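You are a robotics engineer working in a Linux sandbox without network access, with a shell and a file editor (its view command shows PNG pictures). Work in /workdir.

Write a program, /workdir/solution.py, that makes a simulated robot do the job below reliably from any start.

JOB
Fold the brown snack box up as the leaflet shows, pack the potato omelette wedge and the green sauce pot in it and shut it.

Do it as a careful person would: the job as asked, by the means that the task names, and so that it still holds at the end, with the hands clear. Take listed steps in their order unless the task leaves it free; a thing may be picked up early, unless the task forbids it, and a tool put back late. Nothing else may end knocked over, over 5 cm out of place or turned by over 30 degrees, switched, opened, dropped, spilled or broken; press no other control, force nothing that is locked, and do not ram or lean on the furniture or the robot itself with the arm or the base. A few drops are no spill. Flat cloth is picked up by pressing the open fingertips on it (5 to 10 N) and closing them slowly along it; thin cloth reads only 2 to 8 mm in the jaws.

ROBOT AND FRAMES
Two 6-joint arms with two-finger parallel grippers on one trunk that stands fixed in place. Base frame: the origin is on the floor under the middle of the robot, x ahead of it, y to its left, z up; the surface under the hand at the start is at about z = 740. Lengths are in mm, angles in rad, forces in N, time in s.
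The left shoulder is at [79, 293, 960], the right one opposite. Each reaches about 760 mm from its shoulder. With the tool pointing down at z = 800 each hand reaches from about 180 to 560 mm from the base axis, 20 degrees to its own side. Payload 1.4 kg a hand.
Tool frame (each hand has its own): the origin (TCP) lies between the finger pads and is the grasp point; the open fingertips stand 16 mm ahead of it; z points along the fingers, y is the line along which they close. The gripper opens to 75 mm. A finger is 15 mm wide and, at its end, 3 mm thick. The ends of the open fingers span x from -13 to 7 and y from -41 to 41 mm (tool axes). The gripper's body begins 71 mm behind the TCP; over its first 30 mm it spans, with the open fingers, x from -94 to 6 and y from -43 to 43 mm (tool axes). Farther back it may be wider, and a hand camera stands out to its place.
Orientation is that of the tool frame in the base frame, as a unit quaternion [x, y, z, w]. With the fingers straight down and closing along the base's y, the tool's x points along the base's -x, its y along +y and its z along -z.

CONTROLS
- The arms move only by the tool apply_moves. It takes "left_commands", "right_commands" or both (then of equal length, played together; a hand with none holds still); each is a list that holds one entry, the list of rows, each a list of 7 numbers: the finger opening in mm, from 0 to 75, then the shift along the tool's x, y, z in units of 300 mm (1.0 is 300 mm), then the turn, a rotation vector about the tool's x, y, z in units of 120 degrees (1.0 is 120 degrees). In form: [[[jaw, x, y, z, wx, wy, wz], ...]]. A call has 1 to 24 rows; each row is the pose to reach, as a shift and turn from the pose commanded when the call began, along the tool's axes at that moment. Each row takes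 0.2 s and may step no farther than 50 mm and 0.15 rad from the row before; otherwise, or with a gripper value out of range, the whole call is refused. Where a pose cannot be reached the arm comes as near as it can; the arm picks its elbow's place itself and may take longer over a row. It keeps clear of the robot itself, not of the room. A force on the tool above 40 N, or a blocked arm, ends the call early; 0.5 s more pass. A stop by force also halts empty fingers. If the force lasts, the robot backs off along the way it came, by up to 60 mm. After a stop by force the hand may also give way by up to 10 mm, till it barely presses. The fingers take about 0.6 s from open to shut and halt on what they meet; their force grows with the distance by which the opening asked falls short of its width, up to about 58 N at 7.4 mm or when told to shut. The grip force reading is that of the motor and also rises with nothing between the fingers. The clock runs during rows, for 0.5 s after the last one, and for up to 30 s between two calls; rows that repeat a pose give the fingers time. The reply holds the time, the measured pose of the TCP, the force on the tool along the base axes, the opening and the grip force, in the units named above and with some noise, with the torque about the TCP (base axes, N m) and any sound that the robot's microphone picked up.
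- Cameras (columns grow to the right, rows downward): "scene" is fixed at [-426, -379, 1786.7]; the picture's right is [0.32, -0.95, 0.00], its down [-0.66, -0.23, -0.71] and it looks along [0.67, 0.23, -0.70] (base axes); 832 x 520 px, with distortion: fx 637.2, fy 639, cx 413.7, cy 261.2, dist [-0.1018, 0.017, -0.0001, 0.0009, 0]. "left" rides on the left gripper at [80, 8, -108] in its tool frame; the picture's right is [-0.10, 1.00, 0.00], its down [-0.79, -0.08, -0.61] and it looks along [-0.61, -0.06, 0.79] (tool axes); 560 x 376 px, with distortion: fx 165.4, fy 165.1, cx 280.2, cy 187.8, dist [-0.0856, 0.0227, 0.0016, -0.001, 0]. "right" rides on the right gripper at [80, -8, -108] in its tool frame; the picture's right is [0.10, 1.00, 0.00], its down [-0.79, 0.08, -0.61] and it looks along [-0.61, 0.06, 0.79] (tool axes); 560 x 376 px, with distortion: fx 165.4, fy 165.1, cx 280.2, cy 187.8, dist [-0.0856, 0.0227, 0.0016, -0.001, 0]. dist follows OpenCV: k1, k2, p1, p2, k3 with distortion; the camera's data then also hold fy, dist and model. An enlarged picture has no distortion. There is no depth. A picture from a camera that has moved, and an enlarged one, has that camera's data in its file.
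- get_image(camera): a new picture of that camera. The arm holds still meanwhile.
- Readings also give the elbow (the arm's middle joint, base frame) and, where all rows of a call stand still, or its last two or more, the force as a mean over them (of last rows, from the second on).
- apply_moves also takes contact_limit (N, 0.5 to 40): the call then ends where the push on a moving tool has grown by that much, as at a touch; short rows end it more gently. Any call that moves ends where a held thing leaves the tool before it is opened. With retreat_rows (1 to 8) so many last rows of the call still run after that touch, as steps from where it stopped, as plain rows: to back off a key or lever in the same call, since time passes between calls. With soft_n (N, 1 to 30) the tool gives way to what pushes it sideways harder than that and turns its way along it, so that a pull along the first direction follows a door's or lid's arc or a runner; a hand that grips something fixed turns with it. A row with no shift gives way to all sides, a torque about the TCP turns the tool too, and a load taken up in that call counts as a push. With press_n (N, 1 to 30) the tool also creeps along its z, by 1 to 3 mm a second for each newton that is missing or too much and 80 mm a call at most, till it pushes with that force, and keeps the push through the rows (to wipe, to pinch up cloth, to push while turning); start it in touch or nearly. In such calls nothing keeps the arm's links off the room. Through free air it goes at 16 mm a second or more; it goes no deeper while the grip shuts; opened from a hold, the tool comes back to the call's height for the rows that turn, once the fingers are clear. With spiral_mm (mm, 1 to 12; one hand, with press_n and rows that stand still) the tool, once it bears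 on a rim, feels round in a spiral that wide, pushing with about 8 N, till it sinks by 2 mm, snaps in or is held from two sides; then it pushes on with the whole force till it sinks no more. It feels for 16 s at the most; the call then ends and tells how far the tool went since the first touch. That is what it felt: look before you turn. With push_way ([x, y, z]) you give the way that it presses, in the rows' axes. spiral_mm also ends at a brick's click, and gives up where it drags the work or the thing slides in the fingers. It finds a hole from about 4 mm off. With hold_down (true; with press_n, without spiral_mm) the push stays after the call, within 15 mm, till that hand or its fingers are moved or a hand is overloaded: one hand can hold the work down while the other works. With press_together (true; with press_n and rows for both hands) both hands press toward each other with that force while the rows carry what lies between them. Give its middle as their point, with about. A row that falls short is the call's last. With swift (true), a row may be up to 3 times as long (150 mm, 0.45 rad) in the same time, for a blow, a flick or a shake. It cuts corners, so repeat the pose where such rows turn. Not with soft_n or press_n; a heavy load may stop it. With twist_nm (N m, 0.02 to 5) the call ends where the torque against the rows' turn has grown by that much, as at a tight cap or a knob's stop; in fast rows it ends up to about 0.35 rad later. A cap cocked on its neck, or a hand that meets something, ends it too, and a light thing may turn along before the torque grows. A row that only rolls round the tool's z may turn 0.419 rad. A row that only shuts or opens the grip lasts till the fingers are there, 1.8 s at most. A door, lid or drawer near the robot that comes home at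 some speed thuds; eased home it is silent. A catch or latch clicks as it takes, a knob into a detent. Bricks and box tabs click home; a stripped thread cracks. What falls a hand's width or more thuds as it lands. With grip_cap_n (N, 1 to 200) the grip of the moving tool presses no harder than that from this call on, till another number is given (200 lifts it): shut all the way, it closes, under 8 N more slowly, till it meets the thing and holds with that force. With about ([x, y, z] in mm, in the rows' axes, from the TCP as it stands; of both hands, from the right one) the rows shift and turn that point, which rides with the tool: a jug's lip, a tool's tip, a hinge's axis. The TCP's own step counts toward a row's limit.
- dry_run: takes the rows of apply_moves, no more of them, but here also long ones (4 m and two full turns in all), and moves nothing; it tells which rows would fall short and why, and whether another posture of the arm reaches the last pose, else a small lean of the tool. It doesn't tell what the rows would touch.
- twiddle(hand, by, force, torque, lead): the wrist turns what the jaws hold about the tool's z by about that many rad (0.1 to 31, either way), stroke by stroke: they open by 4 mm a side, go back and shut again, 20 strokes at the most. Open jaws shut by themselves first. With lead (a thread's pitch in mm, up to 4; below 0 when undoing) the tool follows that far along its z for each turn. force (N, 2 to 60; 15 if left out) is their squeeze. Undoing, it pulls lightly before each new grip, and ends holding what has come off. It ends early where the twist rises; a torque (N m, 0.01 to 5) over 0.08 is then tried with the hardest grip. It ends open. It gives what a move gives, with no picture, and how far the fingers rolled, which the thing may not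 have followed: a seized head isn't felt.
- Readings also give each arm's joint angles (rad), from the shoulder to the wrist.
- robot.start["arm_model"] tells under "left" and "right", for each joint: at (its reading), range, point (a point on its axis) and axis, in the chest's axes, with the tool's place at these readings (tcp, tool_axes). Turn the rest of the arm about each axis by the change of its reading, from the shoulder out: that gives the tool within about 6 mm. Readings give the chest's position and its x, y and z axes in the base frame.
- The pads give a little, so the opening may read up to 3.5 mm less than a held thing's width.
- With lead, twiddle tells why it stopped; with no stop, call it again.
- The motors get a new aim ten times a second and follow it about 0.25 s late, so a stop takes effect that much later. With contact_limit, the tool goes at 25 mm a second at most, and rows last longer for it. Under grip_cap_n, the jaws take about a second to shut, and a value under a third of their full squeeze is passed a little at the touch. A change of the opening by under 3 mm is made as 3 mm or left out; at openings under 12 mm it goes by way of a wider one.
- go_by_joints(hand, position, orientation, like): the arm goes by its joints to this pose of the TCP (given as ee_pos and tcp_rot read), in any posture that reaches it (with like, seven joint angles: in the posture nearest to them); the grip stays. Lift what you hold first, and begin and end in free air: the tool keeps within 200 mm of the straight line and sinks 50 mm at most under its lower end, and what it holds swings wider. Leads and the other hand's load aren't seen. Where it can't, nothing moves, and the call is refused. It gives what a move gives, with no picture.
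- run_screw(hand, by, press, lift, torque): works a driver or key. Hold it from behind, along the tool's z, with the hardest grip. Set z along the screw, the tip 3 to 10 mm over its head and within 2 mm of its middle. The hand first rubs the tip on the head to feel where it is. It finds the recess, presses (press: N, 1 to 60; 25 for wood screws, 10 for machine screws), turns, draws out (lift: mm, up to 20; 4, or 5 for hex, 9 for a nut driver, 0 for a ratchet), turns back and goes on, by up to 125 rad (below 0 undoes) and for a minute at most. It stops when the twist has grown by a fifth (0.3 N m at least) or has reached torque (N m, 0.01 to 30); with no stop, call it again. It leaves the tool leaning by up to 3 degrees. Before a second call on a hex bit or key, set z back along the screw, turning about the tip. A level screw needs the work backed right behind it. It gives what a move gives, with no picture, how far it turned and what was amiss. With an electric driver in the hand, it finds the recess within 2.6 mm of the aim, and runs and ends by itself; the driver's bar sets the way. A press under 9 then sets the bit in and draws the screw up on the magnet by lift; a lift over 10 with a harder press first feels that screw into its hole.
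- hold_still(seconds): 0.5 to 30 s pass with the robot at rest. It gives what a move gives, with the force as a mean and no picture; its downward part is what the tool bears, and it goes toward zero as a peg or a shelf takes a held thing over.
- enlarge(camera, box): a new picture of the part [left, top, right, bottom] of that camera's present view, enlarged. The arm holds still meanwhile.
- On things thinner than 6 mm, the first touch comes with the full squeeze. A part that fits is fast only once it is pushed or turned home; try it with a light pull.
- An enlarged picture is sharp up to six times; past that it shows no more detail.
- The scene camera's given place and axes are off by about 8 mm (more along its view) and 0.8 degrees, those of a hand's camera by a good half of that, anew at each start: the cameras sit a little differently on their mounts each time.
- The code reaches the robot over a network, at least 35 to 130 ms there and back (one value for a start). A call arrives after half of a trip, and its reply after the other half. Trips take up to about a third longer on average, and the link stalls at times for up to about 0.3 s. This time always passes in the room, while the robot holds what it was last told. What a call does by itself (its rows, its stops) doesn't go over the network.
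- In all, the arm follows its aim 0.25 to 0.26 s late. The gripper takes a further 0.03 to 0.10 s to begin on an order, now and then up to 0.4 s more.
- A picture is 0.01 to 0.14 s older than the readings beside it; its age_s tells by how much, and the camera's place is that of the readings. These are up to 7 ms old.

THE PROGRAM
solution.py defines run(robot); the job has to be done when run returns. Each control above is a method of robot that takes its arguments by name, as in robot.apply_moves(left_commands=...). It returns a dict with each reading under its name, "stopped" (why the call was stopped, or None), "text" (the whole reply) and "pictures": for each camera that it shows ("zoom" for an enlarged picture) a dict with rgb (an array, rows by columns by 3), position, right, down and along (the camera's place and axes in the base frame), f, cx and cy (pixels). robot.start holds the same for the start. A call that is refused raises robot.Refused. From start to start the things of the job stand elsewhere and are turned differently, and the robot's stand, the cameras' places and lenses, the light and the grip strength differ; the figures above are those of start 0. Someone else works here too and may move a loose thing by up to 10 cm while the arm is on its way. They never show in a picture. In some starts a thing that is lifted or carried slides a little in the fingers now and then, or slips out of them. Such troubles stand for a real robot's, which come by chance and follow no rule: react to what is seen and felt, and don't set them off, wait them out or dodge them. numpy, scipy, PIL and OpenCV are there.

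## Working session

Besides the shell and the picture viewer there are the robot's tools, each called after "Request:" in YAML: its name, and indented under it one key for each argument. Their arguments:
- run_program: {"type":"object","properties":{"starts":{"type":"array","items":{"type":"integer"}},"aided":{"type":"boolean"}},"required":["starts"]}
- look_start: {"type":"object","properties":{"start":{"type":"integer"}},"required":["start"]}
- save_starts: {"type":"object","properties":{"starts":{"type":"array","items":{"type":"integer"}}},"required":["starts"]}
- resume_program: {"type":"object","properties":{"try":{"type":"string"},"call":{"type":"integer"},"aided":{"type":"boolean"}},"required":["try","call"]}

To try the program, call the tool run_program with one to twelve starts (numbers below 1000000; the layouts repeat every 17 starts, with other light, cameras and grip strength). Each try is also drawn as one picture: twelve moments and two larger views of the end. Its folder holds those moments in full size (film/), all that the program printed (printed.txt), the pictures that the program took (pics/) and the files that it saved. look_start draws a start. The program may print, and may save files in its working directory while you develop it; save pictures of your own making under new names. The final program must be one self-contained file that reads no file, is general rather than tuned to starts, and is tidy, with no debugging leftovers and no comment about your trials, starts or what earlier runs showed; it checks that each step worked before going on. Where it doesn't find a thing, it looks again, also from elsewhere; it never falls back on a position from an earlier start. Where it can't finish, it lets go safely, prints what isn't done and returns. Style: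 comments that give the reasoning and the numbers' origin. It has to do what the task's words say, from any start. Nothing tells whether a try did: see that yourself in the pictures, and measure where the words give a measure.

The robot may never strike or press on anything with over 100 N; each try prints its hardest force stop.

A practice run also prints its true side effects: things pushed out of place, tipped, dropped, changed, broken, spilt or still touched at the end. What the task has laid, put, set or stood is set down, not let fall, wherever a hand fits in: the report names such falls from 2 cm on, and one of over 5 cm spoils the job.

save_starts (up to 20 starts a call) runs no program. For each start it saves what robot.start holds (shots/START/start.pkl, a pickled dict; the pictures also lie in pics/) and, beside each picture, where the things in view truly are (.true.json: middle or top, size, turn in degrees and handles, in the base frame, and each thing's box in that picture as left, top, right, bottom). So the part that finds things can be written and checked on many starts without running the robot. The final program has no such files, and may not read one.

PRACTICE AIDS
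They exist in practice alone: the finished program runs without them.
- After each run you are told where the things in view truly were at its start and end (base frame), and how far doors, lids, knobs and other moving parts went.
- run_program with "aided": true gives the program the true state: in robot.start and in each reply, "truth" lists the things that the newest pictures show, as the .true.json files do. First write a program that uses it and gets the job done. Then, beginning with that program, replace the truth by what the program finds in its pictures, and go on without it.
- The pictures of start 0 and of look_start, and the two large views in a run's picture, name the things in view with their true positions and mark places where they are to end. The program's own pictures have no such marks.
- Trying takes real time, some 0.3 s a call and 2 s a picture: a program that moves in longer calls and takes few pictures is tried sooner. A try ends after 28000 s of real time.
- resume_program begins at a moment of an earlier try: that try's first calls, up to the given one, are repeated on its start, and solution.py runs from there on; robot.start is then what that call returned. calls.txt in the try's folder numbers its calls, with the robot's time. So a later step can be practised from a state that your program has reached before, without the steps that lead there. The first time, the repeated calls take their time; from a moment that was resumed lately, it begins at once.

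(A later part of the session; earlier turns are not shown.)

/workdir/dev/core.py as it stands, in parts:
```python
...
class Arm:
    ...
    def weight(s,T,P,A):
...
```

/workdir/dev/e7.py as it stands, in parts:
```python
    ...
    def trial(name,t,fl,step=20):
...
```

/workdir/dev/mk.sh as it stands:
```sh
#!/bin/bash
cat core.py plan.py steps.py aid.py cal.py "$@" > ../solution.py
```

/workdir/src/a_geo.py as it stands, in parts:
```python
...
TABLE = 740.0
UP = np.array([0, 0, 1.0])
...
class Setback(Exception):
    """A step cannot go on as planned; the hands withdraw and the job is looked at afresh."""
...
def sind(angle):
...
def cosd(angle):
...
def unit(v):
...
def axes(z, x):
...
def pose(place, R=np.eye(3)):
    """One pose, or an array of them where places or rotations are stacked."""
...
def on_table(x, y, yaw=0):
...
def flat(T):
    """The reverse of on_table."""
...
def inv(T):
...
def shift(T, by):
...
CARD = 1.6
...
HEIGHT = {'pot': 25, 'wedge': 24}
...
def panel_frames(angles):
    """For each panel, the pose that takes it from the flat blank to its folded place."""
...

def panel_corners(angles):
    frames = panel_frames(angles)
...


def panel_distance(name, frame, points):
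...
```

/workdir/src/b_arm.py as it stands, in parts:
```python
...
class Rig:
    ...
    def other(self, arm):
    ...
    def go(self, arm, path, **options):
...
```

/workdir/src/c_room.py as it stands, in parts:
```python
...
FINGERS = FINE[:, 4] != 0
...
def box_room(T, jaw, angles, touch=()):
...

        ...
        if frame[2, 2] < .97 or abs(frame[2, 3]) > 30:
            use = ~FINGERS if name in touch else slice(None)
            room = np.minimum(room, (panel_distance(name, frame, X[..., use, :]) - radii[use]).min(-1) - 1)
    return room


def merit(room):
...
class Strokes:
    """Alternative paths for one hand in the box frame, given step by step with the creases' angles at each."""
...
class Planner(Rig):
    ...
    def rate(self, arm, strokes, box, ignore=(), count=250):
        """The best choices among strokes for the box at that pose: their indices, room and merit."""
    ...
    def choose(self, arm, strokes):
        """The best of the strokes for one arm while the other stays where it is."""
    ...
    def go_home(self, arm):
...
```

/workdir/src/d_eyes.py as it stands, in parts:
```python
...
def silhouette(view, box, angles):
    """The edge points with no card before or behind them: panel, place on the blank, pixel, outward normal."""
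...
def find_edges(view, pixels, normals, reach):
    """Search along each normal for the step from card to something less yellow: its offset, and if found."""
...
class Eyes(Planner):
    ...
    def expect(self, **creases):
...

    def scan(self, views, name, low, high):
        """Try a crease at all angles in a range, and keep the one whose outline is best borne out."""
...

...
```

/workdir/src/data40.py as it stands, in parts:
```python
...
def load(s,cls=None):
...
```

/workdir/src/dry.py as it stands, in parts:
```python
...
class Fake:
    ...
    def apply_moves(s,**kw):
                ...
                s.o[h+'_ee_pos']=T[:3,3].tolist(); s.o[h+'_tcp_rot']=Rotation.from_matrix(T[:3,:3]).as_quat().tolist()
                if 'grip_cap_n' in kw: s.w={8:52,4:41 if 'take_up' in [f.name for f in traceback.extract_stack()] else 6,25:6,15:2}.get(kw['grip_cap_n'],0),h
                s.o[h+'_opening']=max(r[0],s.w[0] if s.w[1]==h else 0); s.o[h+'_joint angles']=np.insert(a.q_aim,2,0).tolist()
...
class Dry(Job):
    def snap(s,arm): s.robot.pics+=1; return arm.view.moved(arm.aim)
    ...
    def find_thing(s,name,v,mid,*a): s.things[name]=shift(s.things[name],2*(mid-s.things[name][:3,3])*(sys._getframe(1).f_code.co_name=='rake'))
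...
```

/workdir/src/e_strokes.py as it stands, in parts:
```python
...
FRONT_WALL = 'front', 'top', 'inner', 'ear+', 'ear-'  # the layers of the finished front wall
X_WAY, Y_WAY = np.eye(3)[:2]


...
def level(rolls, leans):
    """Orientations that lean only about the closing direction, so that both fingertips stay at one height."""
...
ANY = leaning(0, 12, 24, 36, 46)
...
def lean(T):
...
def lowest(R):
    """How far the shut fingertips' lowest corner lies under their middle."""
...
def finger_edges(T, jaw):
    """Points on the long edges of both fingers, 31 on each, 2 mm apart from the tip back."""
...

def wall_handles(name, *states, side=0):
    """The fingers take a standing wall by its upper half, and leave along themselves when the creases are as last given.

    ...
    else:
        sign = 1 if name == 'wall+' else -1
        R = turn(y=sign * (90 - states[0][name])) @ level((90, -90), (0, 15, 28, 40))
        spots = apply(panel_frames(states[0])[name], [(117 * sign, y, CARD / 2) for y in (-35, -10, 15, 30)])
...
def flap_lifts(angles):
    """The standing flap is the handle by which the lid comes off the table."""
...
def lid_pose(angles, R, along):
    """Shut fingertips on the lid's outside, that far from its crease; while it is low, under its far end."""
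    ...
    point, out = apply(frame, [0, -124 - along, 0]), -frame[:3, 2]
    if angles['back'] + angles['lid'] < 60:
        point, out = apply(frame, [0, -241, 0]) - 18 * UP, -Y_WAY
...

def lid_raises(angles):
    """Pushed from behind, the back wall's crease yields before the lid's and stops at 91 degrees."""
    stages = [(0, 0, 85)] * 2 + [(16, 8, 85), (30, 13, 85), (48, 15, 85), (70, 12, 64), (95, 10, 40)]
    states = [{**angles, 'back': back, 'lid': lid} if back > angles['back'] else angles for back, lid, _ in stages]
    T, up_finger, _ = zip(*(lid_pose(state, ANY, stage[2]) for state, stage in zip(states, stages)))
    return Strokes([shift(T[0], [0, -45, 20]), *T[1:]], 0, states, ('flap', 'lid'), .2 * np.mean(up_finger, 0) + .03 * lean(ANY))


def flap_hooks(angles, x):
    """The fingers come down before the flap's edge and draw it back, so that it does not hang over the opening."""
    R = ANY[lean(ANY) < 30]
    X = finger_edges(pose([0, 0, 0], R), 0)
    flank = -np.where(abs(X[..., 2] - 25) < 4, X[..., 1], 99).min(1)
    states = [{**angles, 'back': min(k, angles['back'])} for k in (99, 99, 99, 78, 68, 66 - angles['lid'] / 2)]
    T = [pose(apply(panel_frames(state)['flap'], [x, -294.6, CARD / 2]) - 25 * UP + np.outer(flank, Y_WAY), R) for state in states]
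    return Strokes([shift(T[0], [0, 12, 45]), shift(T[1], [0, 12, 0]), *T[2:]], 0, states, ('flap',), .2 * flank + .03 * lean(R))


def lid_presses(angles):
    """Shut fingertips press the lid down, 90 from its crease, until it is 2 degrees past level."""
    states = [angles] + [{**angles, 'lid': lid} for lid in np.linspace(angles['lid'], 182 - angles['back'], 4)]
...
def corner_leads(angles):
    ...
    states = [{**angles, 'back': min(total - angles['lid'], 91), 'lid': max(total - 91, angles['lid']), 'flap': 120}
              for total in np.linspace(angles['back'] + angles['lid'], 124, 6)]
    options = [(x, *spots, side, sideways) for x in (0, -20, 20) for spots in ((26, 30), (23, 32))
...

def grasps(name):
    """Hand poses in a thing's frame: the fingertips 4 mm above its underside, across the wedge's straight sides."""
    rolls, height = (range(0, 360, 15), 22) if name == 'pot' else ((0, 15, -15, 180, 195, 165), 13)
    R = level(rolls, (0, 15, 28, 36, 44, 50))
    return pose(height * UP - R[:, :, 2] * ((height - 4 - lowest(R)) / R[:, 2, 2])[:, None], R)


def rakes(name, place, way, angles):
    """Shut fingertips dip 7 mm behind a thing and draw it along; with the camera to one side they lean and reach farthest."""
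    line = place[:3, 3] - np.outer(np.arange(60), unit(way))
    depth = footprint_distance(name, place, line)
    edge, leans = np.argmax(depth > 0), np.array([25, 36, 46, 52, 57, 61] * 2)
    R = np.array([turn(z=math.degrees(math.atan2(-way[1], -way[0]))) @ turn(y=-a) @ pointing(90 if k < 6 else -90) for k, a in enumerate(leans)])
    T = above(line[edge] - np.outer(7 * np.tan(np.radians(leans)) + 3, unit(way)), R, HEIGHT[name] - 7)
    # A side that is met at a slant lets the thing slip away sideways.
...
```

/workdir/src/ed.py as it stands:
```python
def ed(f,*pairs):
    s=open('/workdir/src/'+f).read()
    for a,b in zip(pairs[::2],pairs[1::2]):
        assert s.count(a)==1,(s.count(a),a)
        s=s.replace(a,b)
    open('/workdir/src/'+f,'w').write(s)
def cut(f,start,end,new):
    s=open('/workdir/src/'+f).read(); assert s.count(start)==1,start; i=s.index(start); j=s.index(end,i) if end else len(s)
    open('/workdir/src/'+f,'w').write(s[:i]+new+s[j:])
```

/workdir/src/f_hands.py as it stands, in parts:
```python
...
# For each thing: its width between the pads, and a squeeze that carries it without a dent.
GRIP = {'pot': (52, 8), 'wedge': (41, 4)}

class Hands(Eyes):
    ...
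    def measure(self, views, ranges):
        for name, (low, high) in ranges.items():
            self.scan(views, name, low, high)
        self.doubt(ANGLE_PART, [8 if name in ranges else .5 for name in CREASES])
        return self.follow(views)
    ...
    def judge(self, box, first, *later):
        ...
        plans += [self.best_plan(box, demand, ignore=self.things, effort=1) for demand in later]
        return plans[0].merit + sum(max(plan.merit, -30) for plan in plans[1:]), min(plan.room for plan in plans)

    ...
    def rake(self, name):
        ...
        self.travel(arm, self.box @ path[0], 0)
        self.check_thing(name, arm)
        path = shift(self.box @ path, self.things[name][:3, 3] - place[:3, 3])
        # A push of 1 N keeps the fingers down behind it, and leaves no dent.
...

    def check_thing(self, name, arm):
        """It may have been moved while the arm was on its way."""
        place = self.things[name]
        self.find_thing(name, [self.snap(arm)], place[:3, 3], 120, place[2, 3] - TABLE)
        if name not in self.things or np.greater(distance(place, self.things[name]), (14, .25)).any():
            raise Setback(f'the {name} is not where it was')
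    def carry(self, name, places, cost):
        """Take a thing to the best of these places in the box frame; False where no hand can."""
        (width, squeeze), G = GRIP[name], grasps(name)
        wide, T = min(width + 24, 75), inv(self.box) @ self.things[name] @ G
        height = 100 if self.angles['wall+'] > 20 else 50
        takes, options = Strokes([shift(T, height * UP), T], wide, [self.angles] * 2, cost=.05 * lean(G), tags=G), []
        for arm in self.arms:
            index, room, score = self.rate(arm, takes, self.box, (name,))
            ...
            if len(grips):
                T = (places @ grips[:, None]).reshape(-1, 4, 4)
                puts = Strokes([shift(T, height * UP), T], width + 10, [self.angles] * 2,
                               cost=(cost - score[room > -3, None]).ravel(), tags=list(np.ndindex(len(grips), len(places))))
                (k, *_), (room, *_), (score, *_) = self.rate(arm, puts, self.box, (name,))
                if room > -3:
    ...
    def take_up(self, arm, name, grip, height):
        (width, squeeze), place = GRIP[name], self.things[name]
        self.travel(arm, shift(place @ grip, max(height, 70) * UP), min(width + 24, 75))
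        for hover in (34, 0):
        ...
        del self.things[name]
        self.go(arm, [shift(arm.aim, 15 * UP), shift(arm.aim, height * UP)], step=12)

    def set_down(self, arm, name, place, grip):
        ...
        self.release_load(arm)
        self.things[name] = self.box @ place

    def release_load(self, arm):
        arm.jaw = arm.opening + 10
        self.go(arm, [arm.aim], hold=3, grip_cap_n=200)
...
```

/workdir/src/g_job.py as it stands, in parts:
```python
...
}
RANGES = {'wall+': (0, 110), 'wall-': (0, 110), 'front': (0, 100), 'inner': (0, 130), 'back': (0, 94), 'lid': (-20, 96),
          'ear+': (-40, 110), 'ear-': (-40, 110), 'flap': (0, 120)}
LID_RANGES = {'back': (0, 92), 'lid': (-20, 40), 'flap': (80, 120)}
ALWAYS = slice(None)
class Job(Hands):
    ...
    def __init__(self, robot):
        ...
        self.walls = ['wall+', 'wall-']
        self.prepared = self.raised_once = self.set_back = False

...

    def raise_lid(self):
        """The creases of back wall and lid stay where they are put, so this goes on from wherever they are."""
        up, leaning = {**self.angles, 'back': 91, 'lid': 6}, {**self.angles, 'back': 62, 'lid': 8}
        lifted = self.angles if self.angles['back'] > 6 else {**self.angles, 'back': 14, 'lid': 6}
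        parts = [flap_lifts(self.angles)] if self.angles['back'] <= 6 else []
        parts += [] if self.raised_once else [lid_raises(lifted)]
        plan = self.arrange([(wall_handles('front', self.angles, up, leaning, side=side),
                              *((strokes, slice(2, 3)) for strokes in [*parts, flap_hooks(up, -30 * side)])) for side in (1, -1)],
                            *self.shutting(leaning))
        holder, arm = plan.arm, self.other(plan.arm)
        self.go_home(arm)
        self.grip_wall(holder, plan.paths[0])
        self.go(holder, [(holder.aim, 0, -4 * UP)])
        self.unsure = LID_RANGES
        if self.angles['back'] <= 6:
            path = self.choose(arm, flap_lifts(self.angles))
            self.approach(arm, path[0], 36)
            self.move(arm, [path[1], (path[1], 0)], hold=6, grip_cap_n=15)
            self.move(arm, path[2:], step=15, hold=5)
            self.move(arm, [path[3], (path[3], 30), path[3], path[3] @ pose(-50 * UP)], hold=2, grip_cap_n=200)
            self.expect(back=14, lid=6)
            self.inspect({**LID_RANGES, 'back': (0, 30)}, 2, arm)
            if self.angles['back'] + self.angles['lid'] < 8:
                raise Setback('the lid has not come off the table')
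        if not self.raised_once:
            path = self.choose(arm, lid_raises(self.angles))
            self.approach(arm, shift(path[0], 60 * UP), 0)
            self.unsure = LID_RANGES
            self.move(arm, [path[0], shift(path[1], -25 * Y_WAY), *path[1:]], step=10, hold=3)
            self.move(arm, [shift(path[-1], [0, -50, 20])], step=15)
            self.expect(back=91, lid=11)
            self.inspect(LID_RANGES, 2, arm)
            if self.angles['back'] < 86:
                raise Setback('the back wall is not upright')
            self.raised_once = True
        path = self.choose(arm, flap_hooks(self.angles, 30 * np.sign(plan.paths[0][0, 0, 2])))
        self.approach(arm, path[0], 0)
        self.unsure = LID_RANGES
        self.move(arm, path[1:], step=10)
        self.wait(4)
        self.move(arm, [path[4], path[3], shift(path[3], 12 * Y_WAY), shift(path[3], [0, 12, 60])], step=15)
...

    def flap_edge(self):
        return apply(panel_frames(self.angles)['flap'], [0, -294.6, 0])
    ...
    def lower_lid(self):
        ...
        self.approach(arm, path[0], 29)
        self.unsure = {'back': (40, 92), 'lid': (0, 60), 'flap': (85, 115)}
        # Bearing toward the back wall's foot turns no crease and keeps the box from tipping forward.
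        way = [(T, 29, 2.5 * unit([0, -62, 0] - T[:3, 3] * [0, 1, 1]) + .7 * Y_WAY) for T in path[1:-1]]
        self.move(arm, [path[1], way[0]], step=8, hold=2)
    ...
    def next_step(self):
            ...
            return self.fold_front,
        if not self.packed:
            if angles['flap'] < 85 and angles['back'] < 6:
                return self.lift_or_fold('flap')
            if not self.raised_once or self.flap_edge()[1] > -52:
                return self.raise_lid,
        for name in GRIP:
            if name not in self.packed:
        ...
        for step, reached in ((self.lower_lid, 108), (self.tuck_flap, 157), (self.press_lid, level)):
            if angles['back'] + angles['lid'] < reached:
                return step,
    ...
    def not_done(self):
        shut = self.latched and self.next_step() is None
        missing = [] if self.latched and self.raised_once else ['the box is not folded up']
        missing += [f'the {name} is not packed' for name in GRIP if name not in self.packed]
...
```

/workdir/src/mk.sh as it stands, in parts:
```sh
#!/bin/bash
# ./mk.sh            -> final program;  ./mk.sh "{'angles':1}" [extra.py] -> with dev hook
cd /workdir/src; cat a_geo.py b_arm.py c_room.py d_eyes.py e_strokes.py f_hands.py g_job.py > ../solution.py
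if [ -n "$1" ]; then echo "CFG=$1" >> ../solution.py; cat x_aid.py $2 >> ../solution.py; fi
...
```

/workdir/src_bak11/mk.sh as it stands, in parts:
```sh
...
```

```bash
cd /workdir/src; cp -r /workdir/src /workdir/src_bak12; python - <<'E'
from ed import *
# ---- strokes
cut('e_strokes.py','def wall_handles(','    else:\n        sign = 1 if name', '''def wall_handles(name, *states):
    """The fingers take a standing wall by its upper half, and leave along themselves when the creases are as last given."""
    if name == 'front':
        R, spots = level((0, 180), (0, 20, 33, 45)), [(x, 59.5, 37) for x in (-50, -35, -20, 0, 20, 35, 50)]
''')
cut('e_strokes.py','def lid_raises(','def lid_presses(','''def lid_raises(angles):
    """Shut fingertips push the lid up from behind until it is steep enough to be taken by its side."""
    stages = [(0, 0)] * 2 + [(16, 8), (30, 11), (48, 13), (60, 12)]
    states = [{**angles, 'back': back, 'lid': lid} if back + lid > slope(angles) else angles for back, lid in stages]
    T, up_finger, _ = zip(*(lid_pose(state, ANY, 85) for state in states))
    return Strokes([shift(T[0], [0, -45, 20]), *T[1:]], 0, states, ('flap', 'lid'), .2 * np.mean(up_finger, 0) + .03 * lean(ANY))


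def lid_grips(angles):
    """The fingers take the lid by a side edge, low down, and lead it until the back wall stands and the lid leans away."""
    sides, slants = np.array(list(itertools.product((1, -1), (24, 30, 38, 46)))).T
    grips = np.array([pose([58 * side, -152, CARD / 2], axes([-side * sind(slant), cosd(slant), 0], -side * X_WAY))
                      for side, slant in zip(sides, slants)])
    states = [{**angles, 'back': back, 'lid': lid}
              for back, lid in np.linspace((angles['back'], angles['lid']), list(OPEN.values()), 5)]
    T, out = [panel_frames(state)['lid'] @ grips for state in states], np.outer(36 * sides, X_WAY)
    return Strokes([shift(T[0], out), *T, shift(T[-1], out)], 30, [angles, *states, states[-1]], ('lid',), .05 * slants)


''')
ed('e_strokes.py','''X_WAY, Y_WAY = np.eye(3)[:2]
''','''OPEN = {'back': 91, 'lid': -30}  # the box stands, and the lid leans away so far that its flap is clear of the opening
X_WAY, Y_WAY = np.eye(3)[:2]


def slope(angles):
    """How far the lid has come from lying on the table; it is shut at 180 degrees."""
    return angles['back'] + angles['lid']
''',"if angles['back'] + angles['lid'] < 60:","if slope(angles) < 60:","np.linspace(angles['back'] + angles['lid'], 124, 6)","np.linspace(slope(angles), 124, 6)")
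cut('e_strokes.py','def grasps(','def rakes(','''def grasps(name):
    """Hand poses in a thing's frame, with the fingertips 4 mm above its underside; and the cost of each."""
    R = level(range(0, 360, 15) if name == 'pot' else (0, 8, -8, 180, 188, 172), (0, 15, 28, 36, 44, 50))
    T = pose(22 * UP - R[:, :, 2] * ((18 - lowest(R)) / R[:, 2, 2])[:, None], R)
    if name == 'pot':
        return T, .05 * lean(R)
    # The wedge's sides converge, so of each finger only the edge toward the broad end meets them: it goes over the
    # centre of weight. An edge that overhangs, or a grip askew, asks for more friction than the 19 degrees do anyway.
    X = finger_edges(T, 0)
    low, high = (np.where(X[..., 2] < z, X[..., 0], -99).max(1) for z in (10, HEIGHT[name]))
    return shift(T, np.outer(2 - high, X_WAY)), .05 * lean(R) + .4 * (high - low) + 50 * abs(R[:, 0, 1])


''')
ed('c_room.py','''            use = ~FINGERS if name in touch else slice(None)
            room = np.minimum(room, (panel_distance(name, frame, X[..., use, :]) - radii[use]).min(-1) - 1)
''','''            use = ~FINGERS if name in touch else slice(None)
            # A raised lid is a long lever: two degrees of doubt make 6 mm at its flap.
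            margin = 7 if name == 'flap' and name not in touch and slope(angles) > 45 else 1
            room = np.minimum(room, (panel_distance(name, frame, X[..., use, :]) - radii[use]).min(-1) - margin)
''')
# slope belongs with the box
ed('e_strokes.py','''

def slope(angles):
    """How far the lid has come from lying on the table; it is shut at 180 degrees."""
    return angles['back'] + angles['lid']
''','')
ed('a_geo.py','''def panel_corners(angles):''','''def slope(angles):
    """How far the lid has come from lying on the table; it is shut at 180 degrees."""
    return angles['back'] + angles['lid']


def panel_corners(angles):''')
# ---- hands
ed('f_hands.py',"'wedge': (41, 4)","'wedge': (34, 4)",
'''        (width, squeeze), G = GRIP[name], grasps(name)
        wide, T = min(width + 24, 75), inv(self.box) @ self.things[name] @ G
        height = 100 if self.angles['wall+'] > 20 else 50
        takes, options = Strokes([shift(T, height * UP), T], wide, [self.angles] * 2, cost=.05 * lean(G), tags=G), []
''','''        def descents(T, jaw, **options):
            return Strokes([shift(T, z * UP) for z in np.linspace(0, height, 4)], jaw, [self.angles] * 4, **options)

        width, (G, effort) = GRIP[name][0], grasps(name)
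        height = 100 if self.angles['wall+'] > 20 else 50
        takes, options = descents(inv(self.box) @ self.things[name] @ G, min(width + 28, 75), cost=effort, tags=G), []
''','''                T = (places @ grips[:, None]).reshape(-1, 4, 4)
                puts = Strokes([shift(T, height * UP), T], width + 10, [self.angles] * 2,
                               cost=(cost - score[room > -3, None]).ravel(), tags=list(np.ndindex(len(grips), len(places))))
''','''                puts = descents((places @ grips[:, None]).reshape(-1, 4, 4), width + 10,
                                cost=(cost - score[room > -3, None]).ravel(), tags=list(np.ndindex(len(grips), len(places))))
''',"max(height, 70) * UP), min(width + 24, 75))","max(height, 70) * UP), min(width + 28, 75))",
'''        self.go(arm, [shift(arm.aim, 15 * UP), shift(arm.aim, height * UP)], step=12)
''','''        # A grip that will not hold should show it while the thing is still low.
        self.go(arm, [shift(arm.aim, 16 * UP)], step=4, hold=4)
        self.go(arm, [shift(self.load[2], height * UP)], step=12)
''','''        self.things[name] = self.box @ place
''','''        self.things[name] = self.box @ place
        if name == 'pot':  # it is round, and find_thing gives it no turn either
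            self.things[name] = pose(self.things[name][:3, 3])
''','''        for name, (low, high) in ranges.items():
            self.scan(views, name, low, high)
''','''        # Back wall and lid make up for each other, so neither can be found alone.
        pair = {name: ranges[name] for name in OPEN if name in ranges}
        for group in [pair] * bool(pair) + [{name: span} for name, span in ranges.items() if name not in pair]:
            self.scan(views, group)
''')
cut('d_eyes.py','    def scan(self',None,'''    def scan(self, views, ranges):
        """Try creases at all angles in their ranges, and keep those whose outline is best borne out."""
        def support(trial):
            total = 0
            for view in views:
                _, _, pixels, normals = silhouette(view, self.box, {**self.angles, **trial})
                if len(pixels):
                    offsets, found = find_edges(view, pixels, normals, 5)
                    total += (found * 1.6 / (1 + (offsets / 3) ** 2) - .6).sum()
            return total - .02 * sum(abs(angle - self.angles[name]) for name, angle in trial.items())

        grid = itertools.product(*(np.arange(low, high + 1, 4.0) for low, high in ranges.values()))
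        self.angles.update(max((dict(zip(ranges, angles)) for angles in grid), key=support))
''')
# ---- job
cut('g_job.py','    def raise_lid(self):','    def flap_edge(self):','''    def raise_lid(self):
        """The creases of back wall and lid stay where they are put, so this goes on from wherever they are."""
        steps, states = [], [self.angles]
        for below, back, lid, strokes, step in ((8, 14, 6, flap_lifts, self.lift_lid), (56, 58, 10, lid_raises, self.push_lid),
                                                (999, *OPEN.values(), lid_grips, self.stand_back_wall)):
            if slope(self.angles) < below:
                steps.append((step, strokes, strokes(states[-1])))
                states.append({**self.angles, 'back': back, 'lid': lid})
        plan = self.arrange([(wall_handles('front', *states), *((strokes, slice(2, 3)) for *_, strokes in steps))],
                            *self.shutting(states[-1]))
        holder, arm = plan.arm, self.other(plan.arm)
        self.go_home(arm)
        self.grip_wall(holder, plan.paths[0])
        self.go(holder, [(holder.aim, 0, -6 * UP)])
        for step, strokes, _ in steps:
            step(arm, self.choose(arm, strokes(self.angles)))
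        self.let_go(holder)
        self.inspect(self.unsure)

    def lift_lid(self, arm, path):
        self.approach(arm, path[0], 36)
        self.unsure = {**LID_RANGES, 'back': (0, 30), 'lid': (-10, 30)}
        self.move(arm, [path[1], (path[1], 0)], hold=6, grip_cap_n=15)
        self.move(arm, path[2:], step=15, hold=5)
        self.move(arm, [path[3], (path[3], 30), path[3], path[3] @ pose(-50 * UP)], hold=2, grip_cap_n=200)
        self.expect(back=14, lid=6)
        self.inspect(self.unsure, 2, arm)
        if slope(self.angles) < 8:
            raise Setback('the lid has not come off the table')

    def push_lid(self, arm, path):
        self.approach(arm, shift(path[0], 60 * UP), 0)
        self.unsure = {**LID_RANGES, 'back': (0, 80), 'lid': (-10, 80)}
        self.move(arm, [path[0], shift(path[1], -25 * Y_WAY), *path[1:]], step=10, hold=3)
        self.move(arm, [shift(path[-1], [0, -50, 10])], step=15)
        self.expect(back=58, lid=10)
        self.inspect(self.unsure, 2, arm)
        if slope(self.angles) < 56:
            raise Setback('the lid has not come up')

    def stand_back_wall(self, arm, path):
        """Two creases of 0.1 N m each take about 3 N at the back wall's top; the rest of the push sets it on its stop."""
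        holder = self.other(arm)
        self.approach(arm, path[0], 30)
        self.unsure = LID_RANGES
        self.move(arm, [path[1], (path[1], 0)], step=10, hold=5, grip_cap_n=30)
        way = [(T, 0, push * Y_WAY - 2 * UP) for T, push in zip([*path[1:-1], path[-2]], (2, 3, 3, 3, 3.5, 5))]
        back = [(holder.aim, 0, -self.box[:3, 1] * push[1] - 6 * UP) for *_, push in way]
        self.go_together({arm: self.in_base(way), holder: back}, step=4, twist=.04, hold=4)
        self.go_together({arm: [arm.aim] * 3, holder: [(holder.aim, 0, -6 * UP)] * 3}, hold=0)
        self.expect(**OPEN)
        self.move(arm, [(path[-2], 30), *path[-2:]], step=12, grip_cap_n=200)

''')
ed('g_job.py',"'back': (0, 94), 'lid': (-20, 96),","'back': (0, 94), 'lid': (-40, 96),",
"LID_RANGES = {'back': (0, 92), 'lid': (-20, 40), 'flap': (80, 120)}","LID_RANGES = {'back': (40, 94), 'lid': (-44, 70), 'flap': (66, 120)}",
"self.prepared = self.raised_once = self.set_back = False","self.prepared = self.set_back = False",
'''        if not self.packed:
            if angles['flap'] < 85 and angles['back'] < 6:
                return self.lift_or_fold('flap')
            if not self.raised_once or self.flap_edge()[1] > -52:
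                return self.raise_lid,
''','''        if len(self.packed) < len(GRIP):
            if angles['flap'] < 85 and slope(angles) < 8:
                return self.lift_or_fold('flap')
            if angles['back'] < 88 - 2 * self.tries['raise_lid',] or self.flap_edge()[1] > 4 * self.tries['raise_lid',] - 56:
                return self.raise_lid,
''',"if angles['back'] + angles['lid'] < reached:","if slope(angles) < reached:",
"self.latched and self.raised_once else","self.latched and self.angles['back'] > 80 else",
"""self.unsure = {'back': (40, 92), 'lid': (0, 60), 'flap': (85, 115)}
        # Bearing toward the back wall's foot turns no crease and keeps the box from tipping forward.
        way = [(T, 29, 2.5 * unit([0, -62, 0] - T[:3, 3] * [0, 1, 1])""","""self.unsure = LID_RANGES
        # Bearing toward the back wall's middle turns neither crease and keeps the box from tipping forward.
        way = [(T, 29, 2.5 * unit([0, -62, 31] - T[:3, 3] * [0, 1, 1])""")
E
grep -n "scan(" *.py; sed -i "s/25:6,15:2}/25:6,15:2,30:2}/; s/4:41 if/4:34 if/" dry.py; export OMP_NUM_THREADS=1; (python dry.py 0 2 4 6 8 10 12 14 16 > d1.txt 2>&1 &  python dry.py 1 3 5 7 9 11 13 15 > d2.txt 2>&1; wait); cat d1.txt d2.txt | sed 's/   .*front:/   /'
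```

```text
d_eyes.py:398:    def scan(self, views, ranges):
f_hands.py:115:            self.scan(views, group)
pack wedge: the wedge had to be drawn nearer first
0 OK [400. -16. -41.] calls 254 pics 73 sim 738 cpu 24 
   L8 t D[394,-63,-20] liftap:R15 foldap:R20 t D[369,-33,-20] raise_lid:L8 pot:L28 rakew wedge:L44 lower_lid:L26 tuck_flap:L42 press_lid:R24
2 OK [ 467. -155.    8.] calls 322 pics 91 sim 917 cpu 61 
   L13(13s) t D[444,-92,-8] liftap:R15 foldap:R20 t D[494,-123,-32] raise_lid:L-1(16s) pot:L36 wedge:L28 Pw[448,172] wedge:L0 Pw[448,172] wedge:R44 lower_lid:L13 tuck_flap:L10 press_lid:R24
4 OK [ 395. -249.  -48.] calls 247 pics 69 sim 718 cpu 25 
   L8 t D[394,-63,-20] liftap:R15 foldap:R17 raise_lid:L8 pot:L15 wedge:R44 lower_lid:L31 tuck_flap:L48 press_lid:R24
  view ['wall-', 'ear-'] 2 [0.47, 4.07]
pack wedge: the wedge had to be drawn nearer first
6 OK [ 429. -130.  -12.] calls 269 pics 76 sim 784 cpu 26 
   L7 t D[394,-63,-20] liftap:R15 foldap:R17 raise_lid:L8 pot:R50 Pp[508,100] pot:L15 rakew wedge:L44 lower_lid:L32 tuck_flap:L48 press_lid:R24
  view ['wall-', 'ear-'] 2 [0.53, 3.33]
8 OK [ 434. -108.   -3.] calls 277 pics 76 sim 805 cpu 38 
   L13(14s) liftap:R15 foldap:R10 t D[419,-93,-32] raise_lid:L12 pot:L15 wedge:L44 lower_lid:L24 tuck_flap:L45 press_lid:R24
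pack wedge: the wedge had to be drawn nearer first
10 OK [ 412. -144.  -29.] calls 252 pics 71 sim 741 cpu 26 
   L8 t D[394,-63,-20] liftap:R15 foldap:R17 raise_lid:L8 pot:L15 rakew wedge:L44 lower_lid:L31 tuck_flap:L48 press_lid:R24
12 OK [ 258. -148.  -79.] calls 261 pics 74 sim 762 cpu 27 
   L8 t D[394,-63,-20] liftap:R15 foldap:R20 t D[319,-3,-20] raise_lid:L8 pot:L0 wedge:L44 lower_lid:L10 tuck_flap:L51 press_lid:L24
14 OK [ 398. -208.  -35.] calls 254 pics 69 sim 758 cpu 38 
   L2(17s) liftap:R15 foldap:R10 t D[394,-63,-20] raise_lid:L8 pot:R36 wedge:L28 Pw[424,172] wedge:L28 lower_lid:L32 tuck_flap:L48 press_lid:R24
16 OK [448. -51. -15.] calls 253 pics 73 sim 729 cpu 23 
   L8 t D[394,-63,-20] liftap:R15 foldap:R19 t D[394,-33,-20] raise_lid:L8 pot:L44 wedge:L28 lower_lid:L26 tuck_flap:L28 press_lid:R22
1 OK [ 303. -105.  -69.] calls 273 pics 77 sim 771 cpu 25 
   L3 t D[394,-63,-20] liftap:R15 foldap:R19 t D[369,-33,-20] raise_lid:L8 pot:L15 wedge:L15 lower_lid:L26 tuck_flap:L42 press_lid:R24
3 OK [342. -60. -61.] calls 296 pics 82 sim 831 cpu 27 
   L2 t D[394,-63,-20] liftap:R15 foldap:R20 t D[394,-33,-20] raise_lid:L8 pot:L0 wedge:L28 lower_lid:L26 tuck_flap:L28 press_lid:R22
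pack wedge: the wedge had to be drawn nearer first
5 OK [ 437. -143.  -75.] calls 246 pics 70 sim 736 cpu 22 
   L8 t D[394,-63,-20] liftap:R15 foldap:R19 raise_lid:L8 pot:L36 rakew wedge:R44 lower_lid:L32 tuck_flap:L48 press_lid:R24
7 OK [ 391. -200.  -18.] calls 248 pics 69 sim 738 cpu 37 
   L5(15s) liftap:R15 foldap:R10 t D[394,-63,-20] raise_lid:L8 pot:L15 wedge:L28 lower_lid:L32 tuck_flap:L48 press_lid:R24
9 OK [ 355. -132.  -10.] calls 253 pics 71 sim 723 cpu 27 
   L8 t D[394,-63,-20] liftap:R15 foldap:R19 t D[344,-3,-20] raise_lid:L8 pot:L0 wedge:R44 lower_lid:L12 tuck_flap:L56 press_lid:L24
11 OK [ 346. -170.  -29.] calls 258 pics 69 sim 765 cpu 23 
   L8 t D[394,-33,-20] liftap:R15 foldap:R20 raise_lid:L8 pot:L0 wedge:R28 lower_lid:L26 tuck_flap:L28 press_lid:R22
13 OK [331. -86. -44.] calls 249 pics 69 sim 729 cpu 22 
   L8 t D[394,-33,-20] liftap:R15 foldap:R19 raise_lid:L8 pot:L50 wedge:L36 lower_lid:L26 tuck_flap:L28 press_lid:R22
15 OK [386. -56. -26.] calls 234 pics 68 sim 686 cpu 24 
   L4 t D[394,-63,-20] liftap:R15 foldap:R19 t D[369,-33,-20] raise_lid:L8 pot:R44 wedge:L15 lower_lid:L26 tuck_flap:L42 press_lid:R24
```

```bash
cd /workdir/src; python - <<'E'
from ed import *
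ed('e_strokes.py',"(0, 8, -8, 180, 188, 172)","np.add.outer((0, 180), (0, 8, -8, 15, -15)).flat")
E
./mk.sh "{'state':[('060_start40',308),('060_start50',315)]}"
```

```text
(no output)
```

Request:
resume_program:
  try: "060_start50"
  call: 315
  aided: true

```text
start 50: the program ran to its end; ended at 1170 s after 157 calls; force stops 0; side effects: none; picture: runs/061_start50/film.png
truly, at the start (base frame, mm): brown snack box middle [454.0, -51.0, 741.0], turned 165.0 degrees; potato omelette wedge middle [543.0, 170.0, 752.0], turned -49.0 degrees; brown snack box inside top [454.0, -53.0, 742.0], turned 165.0 degrees; green sauce pot middle [644.0, 100.0, 752.0], turned -161.0 degrees; brown snack box right side wall middle [346.0, -22.0, 741.0], turned to -0.0 degrees (shut 90.0, open 0.0); brown snack box back wall middle [429.0, -141.0, 741.0], turned to -0.0 degrees (shut 90.0, open 0.0); brown snack box right ear middle [370.0, 64.0, 741.0], turned to -0.0 degrees (shut 90.0, open 0.0); brown snack box lid middle [406.0, -228.0, 741.0], turned to -0.0 degrees (shut 90.0, open 0.0); brown snack box lid flap middle [383.0, -310.0, 741.0], turned to 0.0 degrees (shut 90.0, open 0.0); brown snack box front wall middle [479.0, 38.0, 741.0], turned to -0.0 degrees (shut 90.0, open 0.0); brown snack box wall top middle [488.0, 71.0, 741.0], turned to -0.0 degrees (shut 90.0, open 0.0); brown snack box left side wall middle [562.0, -81.0, 741.0], turned to -0.0 degrees (shut 90.0, open 0.0); brown snack box inner wall middle [496.0, 102.0, 741.0], turned to -0.0 degrees (shut 90.0, open 0.0); brown snack box left ear middle [585.0, 5.0, 741.0], turned to -0.0 degrees (shut 90.0, open 0.0)
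truly, at the end (base frame, mm): brown snack box middle [401.0, -37.0, 741.0], turned 156.0 degrees; brown snack box back wall middle [376.0, -93.0, 772.0], turned to 91.3 degrees (shut 90.0, open 0.0); leaflet middle [599.0, -357.0, 873.0], turned -139.0 degrees; brown snack box lid middle [400.0, -39.0, 799.0], turned to 92.9 degrees (shut 90.0, open 0.0); brown snack box wall top middle [425.0, 18.0, 803.0], turned to 85.0 degrees (shut 90.0, open 0.0); brown snack box left side wall middle [475.0, -70.0, 772.0], turned to 89.8 degrees (shut 90.0, open 0.0); brown snack box right side wall middle [326.0, -4.0, 772.0], turned to 89.8 degrees (shut 90.0, open 0.0); brown snack box front wall middle [426.0, 20.0, 772.0], turned to 89.6 degrees (shut 90.0, open 0.0); brown snack box inner wall middle [424.0, 15.0, 773.0], turned to 94.3 degrees (shut 90.0, open 0.0); brown snack box lid flap middle [420.0, 7.0, 769.0], turned to 103.7 degrees (shut 90.0, open 0.0)
truly, parts that move: brown snack box right side wall turns from 90 (shut) to 0 (open) degrees: -0 at the start, -0 to 154.8 on the way, 89.8 at the end; brown snack box back wall turns from 90 (shut) to 0 (open) degrees: -0 at the start, -0.7 to 91.4 on the way, 91.3 at the end; brown snack box right ear turns from 90 (shut) to 0 (open) degrees: -0 at the start, -33.6 to 162.9 on the way, 89.6 at the end; brown snack box lid turns from 90 (shut) to 0 (open) degrees: -0 at the start, -23.1 to 92.9 on the way, 92.9 at the end; brown snack box lid flap turns from 90 (shut) to 0 (open) degrees: 0 at the start, 0 to 172 on the way, 103.7 at the end; brown snack box front wall turns from 90 (shut) to 0 (open) degrees: -0 at the start, -0.1 to 90.5 on the way, 89.6 at the end; brown snack box wall top turns from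 90 (shut) to 0 (open) degrees: -0 at the start, -0.5 to 91.2 on the way, 85 at the end; brown snack box left side wall turns from 90 (shut) to 0 (open) degrees: -0 at the start, -0 to 153.6 on the way, 89.8 at the end
Done.
t1170 n472 raise_lid,raise_lid,raise_lid,packpot,packwedge,lower_lid,tuck_flap,press_lid,None,None
```

```bash
cd /workdir; ls runs | tail -3; ./lg 061_start50 315 410 170
```

```text
060_start47
060_start50
061_start50
== 315 t790 raise_lid | wall+=91 wall-=91 ear+=90 ear-=90 front=92 top=88 inner=92 flap=104
 plan left room 7 cpu 0 z[0 0 -1]x[-1 0 0] z[0 -0.2 -1 ]x[-1 0 0] z[0 0.6 -0.8]x[-0.5 0.7 0.5] z[-0.4 0.3 -0.8]x[-0.9 -0.2 0.4]
 318 see [] 1 220/228 [392.5 -56.4 -19.1] [397 -56 -19] 
 319 grip_wall l [-38 59 35] err [-3 -1 -2] jaw 6 | wall+=90 wall-=90 ear+=90 ear-=90 front=90 top=90 inner=91 flap=103 [397 -57 -19]
 320 raise_lid l [-38 59 34] err [-3 -0 -3] jaw 6 | [397 -57 -19]
 322 see [] 1 145/160 [390.8 -57.4 -18.9] [397 -57 -19] 
 323 lift_lid r [-3 -234 28] err [-3 -1 -2] jaw 9 | [397 -57 -19]
 324 lift_lid r [-2 -212 98] err [-2 -1 -1] jaw 2 | back=18 lid=5 flap=93 [397 -57 -19 t1]
 325 lift_lid r [0 -203 122] err [0 -0 -1] jaw 30 | back=14 flap=95 [397 -57 -19]
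 329 see ['back', 'lid', 'flap'] 2 327/398 [392.3 -56.3 -19 ] [397 -57 -19] 
 331 see [] 1 186/186 [392.4 -56.7 -18.8] [397 -57 -19] 
 333 push_lid r [-1 -127 131] err [-1 -2 -2] jaw 0 | back=59 lid=10 [398 -56 -19 t1]
 334 push_lid r [1 -176 143] err [1 -0 -0] jaw 0 | [398 -56 -19]
 338 see ['back', 'lid', 'flap'] 2 221/344 [392.8 -54.8 -18.6] [397 -56 -19] 
 341 see [] 1 56/83 [393.5 -54.6 -19 ] [397 -56 -19] 
 342 stand_back_wall r [57 -105 77] err [-1 -0 -2] jaw 1 | [397 -56 -19]
 343 stand_back_wall r [59 -81 84] err [1 -7 -3] jaw 1 | top=89 back=80 lid=-15 [398 -55 -18]
 343 stand_back_wall l [-38 55 34] err [-3 -3 -3] jaw 6 | [398 -55 -18]
 344 stand_back_wall r [58 -83 85] err [0 -8 -3] jaw 1 | [398 -55 -18]
 344 stand_back_wall l [-38 58 34] err [-3 -0 -3] jaw 6 | [398 -55 -18]
 345 stand_back_wall r [96 -76 88] err [2 -1 1] jaw 30 | [398 -55 -18]
 346 let_go l [-38 57 34] err [-3 -0 -3] jaw 30 | top=88 inner=92 [398 -55 -18]
 347 withdraw l [-36 59 115] err [-1 2 -2] jaw 30 | [398 -55 -18]
 352 see ['back', 'lid', 'flap'] 2 434/511 [394 -55.6 -18.1] [398 -55 -18] {'front': '94/90'} 
== 352 t881 raise_lid | wall+=92 wall-=91 ear+=90 ear-=90 front=94 top=88 inner=92 back=79 lid=-14 flap=96
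 plan left room 7 cpu 0 z[0 0 -1]x[-1 0 0] z[-0.4 0.4 -0.8]x[-0.9 -0.2 0.4]
 355 see [] 1 154/171 [393.7 -55.2 -18.3] [398 -55 -18] {'front': '94/90'} 
 356 grip_wall l [-38 58 34] err [-3 -2 -3] jaw 6 | inner=93 [397 -57 -18]
 357 raise_lid l [-37 58 34] err [-2 -1 -3] jaw 6 | [397 -57 -18]
 359 see [] 1 80/160 [393.1 -55.5 -18.7] [397 -57 -18] {'front': '94/90'} 
 360 stand_back_wall r [56 -86 85] err [-2 0 -2] jaw 1 | [397 -57 -18]
 361 stand_back_wall r [57 -79 85] err [-1 -4 -2] jaw 1 | back=85 lid=-20 [397 -57 -18]
 361 stand_back_wall l [-38 55 34] err [-3 -4 -3] jaw 6 | [397 -57 -18]
 362 stand_back_wall r [56 -80 85] err [-2 -6 -2] jaw 1 | [397 -57 -18]
 362 stand_back_wall l [-37 58 33] err [-2 -1 -4] jaw 6 | [397 -57 -18]
 363 stand_back_wall r [96 -75 88] err [2 -1 0] jaw 30 | [397 -57 -18]
 364 let_go l [-38 58 34] err [-3 -2 -3] jaw 30 | top=86 [397 -57 -18]
 365 withdraw l [-65 50 109] err [-2 -1 -3] jaw 30 | [397 -57 -18]
 370 see ['back', 'lid', 'flap'] 2 424/508 [394 -57.1 -18.3] [397 -57 -18] {'front': '94/90'} 
== 370 t928 raise_lid | wall+=92 wall-=91 ear+=90 ear-=90 front=94 top=88 inner=92 back=83 lid=-19 flap=97
 plan left room 8 cpu 0 z[0 0 -1]x[-1 0 0] z[-0.4 0.4 -0.8]x[-0.9 -0.2 0.4]
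 373 see [] 1 146/165 [392.8 -56.8 -18.6] [397 -57 -18] {'front': '94/90'} 
 374 grip_wall l [-39 60 34] err [-4 0 -3] jaw 6 | inner=94 [397 -56 -18]
 375 raise_lid l [-38 60 33] err [-3 0 -4] jaw 6 | [397 -56 -18]
 377 see [] 1 59/157 [392.9 -54.5 -18.6] [397 -56 -18] {'front': '94/90'} 
 378 stand_back_wall r [56 -82 84] err [-2 -1 -3] jaw 1 | back=84 lid=-19 [397 -56 -18]
 379 stand_back_wall r [57 -77 84] err [-1 -2 -3] jaw 1 | back=87 lid=-23 [397 -56 -18]
 379 stand_back_wall l [-38 55 33] err [-4 -3 -4] jaw 6 | [397 -56 -18]
 380 stand_back_wall r [56 -78 85] err [-2 -4 -3] jaw 1 | [397 -56 -18]
 380 stand_back_wall l [-38 58 33] err [-4 0 -4] jaw 6 | [397 -56 -18]
 381 stand_back_wall r [96 -76 88] err [2 -1 0] jaw 30 | [397 -56 -18]
 382 let_go l [-37 57 34] err [-3 -0 -4] jaw 30 | top=85 [397 -56 -18]
 383 withdraw l [-35 59 115] err [-0 2 -2] jaw 30 | [397 -56 -18]
 388 see ['back', 'lid', 'flap'] 2 433/520 [393.7 -56.5 -18.4] [397 -56 -18] {'front': '94/90'} 
== 388 t975 pack pot | wall+=92 wall-=91 ear+=90 ear-=90 front=94 top=88 inner=92 back=85 lid=-22 flap=97
 391 pot 0.82 [638.5 98.5 0 ] (array([644., 100., 752]), -161)
 392 take_up l [197 225 43] err [-0 -0 2] jaw 75 | [397 -56 -18]
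 393 pot 0.39 [638.5 98.5 0 ] (array([644., 100., 752]), -161)
 394 take_up l [197 224 9] err [-0 -1 1] jaw 75 | [397 -56 -18]
 395 take_up l [196 224 8] err [-1 -1 -0] jaw 60 | [397 -56 -18]
 396 take_up l [195 224 7] err [-2 -1 -1] jaw 51 | [397 -56 -18]
 397 take_up l [193 224 14] err [-4 -1 -10] jaw 51 | [397 -56 -18]
 398 take_up l [194 226 100] err [-3 1 -7] jaw 51 | [397 -56 -18]
 401 see [] 1 93/154 [393.2 -54.1 -18.9] [397 -56 -18] {'front': '94/90'} 
 402 set_down l [-38 -26 29] err [-1 2 -1] jaw 51 | [397 -56 -18]
 403 set_down l [-39 -27 8] err [-1 1 -1] jaw 51 | [397 -56 -18]
 404 release_load l [-40 -26 6] err [-2 2 -3] jaw 61 | [396 -56 -18]
 405 release_load l [-38 -27 107] err [-0 1 -2] jaw 61 | [396 -56 -18]
 408 see [] 1 106/112 [391.8 -54.7 -18.7] [396 -56 -18] {'front': '94/90'} 
 408 pot 0.82 [354.3 -56.2 0 ] (array([361., -55., 754]), 89)
== 408 t1021 pack wedge | wall+=92 wall-=90 ear+=90 ear-=91 front=94 top=88 inner=92 back=85 lid=-22 flap=97
 410 wedge 0.85 [520.5 241.4 42 ] (array([522., 239., 752]), 42)
```

```bash
cd /workdir/src; python - <<'E'
from ed import *
ed('g_job.py','''"""Two creases of 0.1 N m each take about 3 N at the back wall's top; the rest of the push sets it on its stop."""''','''"""The two creases take 3 to 7 N at the back wall's top; what is left of the push sets it on its stop."""''',
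'''way = [(T, 0, push * Y_WAY - 2 * UP) for T, push in zip([*path[1:-1], path[-2]], (2, 3, 3, 3, 3.5, 5))]''',
'''way = [(T, 0, push * (Y_WAY - .45 * UP)) for T, push in zip([*path[1:-1], *[path[-2]] * 4], (2, 3, 3, 4, 4, 5, 6, 7.5, 9))]''',
"step=4, twist=.04, hold=4)","step=4, twist=.04, hold=6)")
ed('f_hands.py','''    def check_thing(self, name, arm):
        """It may have been moved while the arm was on its way."""
        place = self.things[name]
        self.find_thing(name, [self.snap(arm)], place[:3, 3], 120, place[2, 3] - TABLE)
''','''    def check_thing(self, name, arm, close=False):
        """It may have been moved while the arm was on its way. From close by, a finger may hide it."""
        place = self.things[name]
        self.find_thing(name, [self.snap(arm)], place[:3, 3], 120, place[2, 3] - TABLE)
        if close:
            self.things.setdefault(name, place)
''','''            self.check_thing(name, arm)
            self.go(arm, [shift(self.things[name] @ grip, hover * UP)], step=12)''','''            self.check_thing(name, arm, close=not hover)
            self.go(arm, [shift(self.things[name] @ grip, hover * UP)], step=12)''')
E
cat > t.py <<'E'
from dry import *
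import dry
r=Fake(2); G=r.g=dry.G=Dry(r); G.k=2; G.prepare(); print(G.edge, flat(G.leaflet), {n:flat(T) for n,T in G.things.items()})
G.angles.update({'wall+':90,'wall-':90,'ear+':90,'ear-':90,'front':90,'top':88,'inner':92,'flap':103}); G.latched=True
A=G.angles; S=[A,{**A,'back':14,'lid':6},{**A,'back':58,'lid':10},{**A,**OPEN}]
H=wall_handles('front',*S); P=[flap_lifts(S[0]),lid_raises(S[1]),lid_grips(S[2])]; sh=G.shutting(S[3])
for place in [(494,-123,-32),(444,-92,-8),(444,-63,-20),(444,-33,-20),(470,-63,-32),(470,-33,-32),(470,-63,-44),(470,-3,-44),(444,-3,-8),(444,-93,4),(444,-33,4),(470,-93,-56),(470,-123,-56)]:
    B=on_table(*place); R=G.arms[1]
    print(place,'fits %.0f'%G.box_fits(B),'solo',[round(G.rate(R,p,B,G.things)[1].max()) for p in P],'pair',[round(G.best_plan(B,[(H,(p,slice(2,3)))],ignore=G.things,effort=1).room) for p in P],'shut',[round(G.best_plan(B,d,ignore=G.things,effort=1).room) for d in sh])
E
OMP_NUM_THREADS=1 python t.py; grep -n "^FOUND" *.py
```

```text
(array([1., 0.]), np.float64(362.84825493302384)) [ 802. -144.  -98.] {'pot': array([440.,  64.,   0.]), 'wedge': array([560., 144., 123.])}
(494, -123, -32) fits 43 solo [46, 50, -1] pair [30, 30, -1] shut [13, 6]
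(444, -92, -8) fits 4 solo [48, 50, -72] pair [41, 41, -39] shut [15, 25]
(444, -63, -20) fits -3 solo [48, 50, -40] pair [44, 43, -40] shut [30, 37]
(444, -33, -20) fits -3 solo [46, 50, -40] pair [23, 23, -40] shut [11, 48]
(470, -63, -32) fits 19 solo [46, 47, 2] pair [31, 31, 2] shut [-8, 32]
(470, -33, -32) fits 19 solo [46, 47, 4] pair [22, 31, 4] shut [-22, 48]
(470, -63, -44) fits 3 solo [40, 32, 15] pair [27, 27, 15] shut [-72, 22]
(470, -3, -44) fits 3 solo [26, 32, 17] pair [18, 30, 17] shut [-76, 30]
(444, -3, -8) fits 4 solo [46, 50, -39] pair [28, 38, -39] shut [18, 48]
(444, -93, 4) fits 7 solo [48, 49, -116] pair [41, 37, -59] shut [36, 38]
(444, -33, 4) fits 7 solo [46, 49, -103] pair [33, 33, -36] shut [41, 27]
(470, -93, -56) fits -17 solo [35, 17, 27] pair [30, 15, 25] shut [-85, -7]
(470, -123, -56) fits -17 solo [40, 17, 25] pair [28, 15, 25] shut [-84, -17]
d_eyes.py:238:FOUND = .3  # a pattern scores 0.5 to 0.9 on its thing and up to about 0.2 elsewhere
```

```bash
cd /workdir/src; python - <<'E'
from ed import *
ed('f_hands.py',"""        return plans[0].merit + sum(max(plan.merit, -30) for plan in plans[1:]), min(plan.room for plan in plans)""",
"""        worst = 0 if self.handles() else -30
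        return plans[0].merit + sum(max(plan.merit, worst) for plan in plans[1:]), min(plan.room for plan in plans)""")
E
export OMP_NUM_THREADS=1; (python dry.py 0 2 6 8 10 > d1.txt 2>&1 &  python dry.py 5 7 14 9 > d2.txt 2>&1; wait); cat d1.txt d2.txt | grep -v view | sed 's/   .*foldap:/   /'; ./mk.sh "{}"; free -m | head -2
```

```text
pack wedge: the wedge had to be drawn nearer first
0 OK [400. -16. -41.] calls 254 pics 73 sim 739 cpu 27 
   R20 t D[369,-33,-20] raise_lid:L8 pot:L28 rakew wedge:L44 lower_lid:L26 tuck_flap:L42 press_lid:R24
2 OK [ 467. -155.    8.] calls 316 pics 90 sim 900 cpu 69 
   R20 t D[469,-183,-44] raise_lid:L8(17s) pot:L36 wedge:L28 Pw[448,172] wedge:R36 t D[444,-63,-8] lower_lid:L41 tuck_flap:L31 press_lid:R20
pack wedge: the wedge had to be drawn nearer first
6 OK [ 429. -130.  -12.] calls 269 pics 76 sim 785 cpu 30 
   R17 raise_lid:L8 pot:R50 Pp[508,100] pot:L15 rakew wedge:L44 lower_lid:L32 tuck_flap:L48 press_lid:R24
8 OK [ 434. -108.   -3.] calls 277 pics 76 sim 806 cpu 46 
   R10 t D[419,-93,-32] raise_lid:L12 pot:L15 wedge:L44 lower_lid:L24 tuck_flap:L45 press_lid:R24
10 OK [ 412. -144.  -29.] calls 249 pics 69 sim 734 cpu 29 
   R17 raise_lid:L8 pot:L15 wedge:L50 lower_lid:L31 tuck_flap:L48 press_lid:R24
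pack wedge: the wedge had to be drawn nearer first
5 OK [ 437. -143.  -75.] calls 246 pics 70 sim 737 cpu 25 
   R19 raise_lid:L8 pot:L36 rakew wedge:R44 lower_lid:L32 tuck_flap:L48 press_lid:R24
7 OK [ 391. -200.  -18.] calls 248 pics 69 sim 740 cpu 41 
   R10 t D[394,-63,-20] raise_lid:L8 pot:L15 wedge:L28 lower_lid:L32 tuck_flap:L48 press_lid:R24
14 OK [ 398. -208.  -35.] calls 240 pics 66 sim 724 cpu 42 
   R10 t D[394,-63,-20] raise_lid:L8 pot:R36 wedge:L28 lower_lid:L32 tuck_flap:L48 press_lid:R24
9 OK [ 355. -132.  -10.] calls 253 pics 71 sim 724 cpu 34 
   R19 t D[344,-3,-20] raise_lid:L8 pot:L0 wedge:R44 lower_lid:L12 tuck_flap:L56 press_lid:L24
               total        used        free      shared  buff/cache   available
Mem:            3984         344        3558          13         316        3640
```

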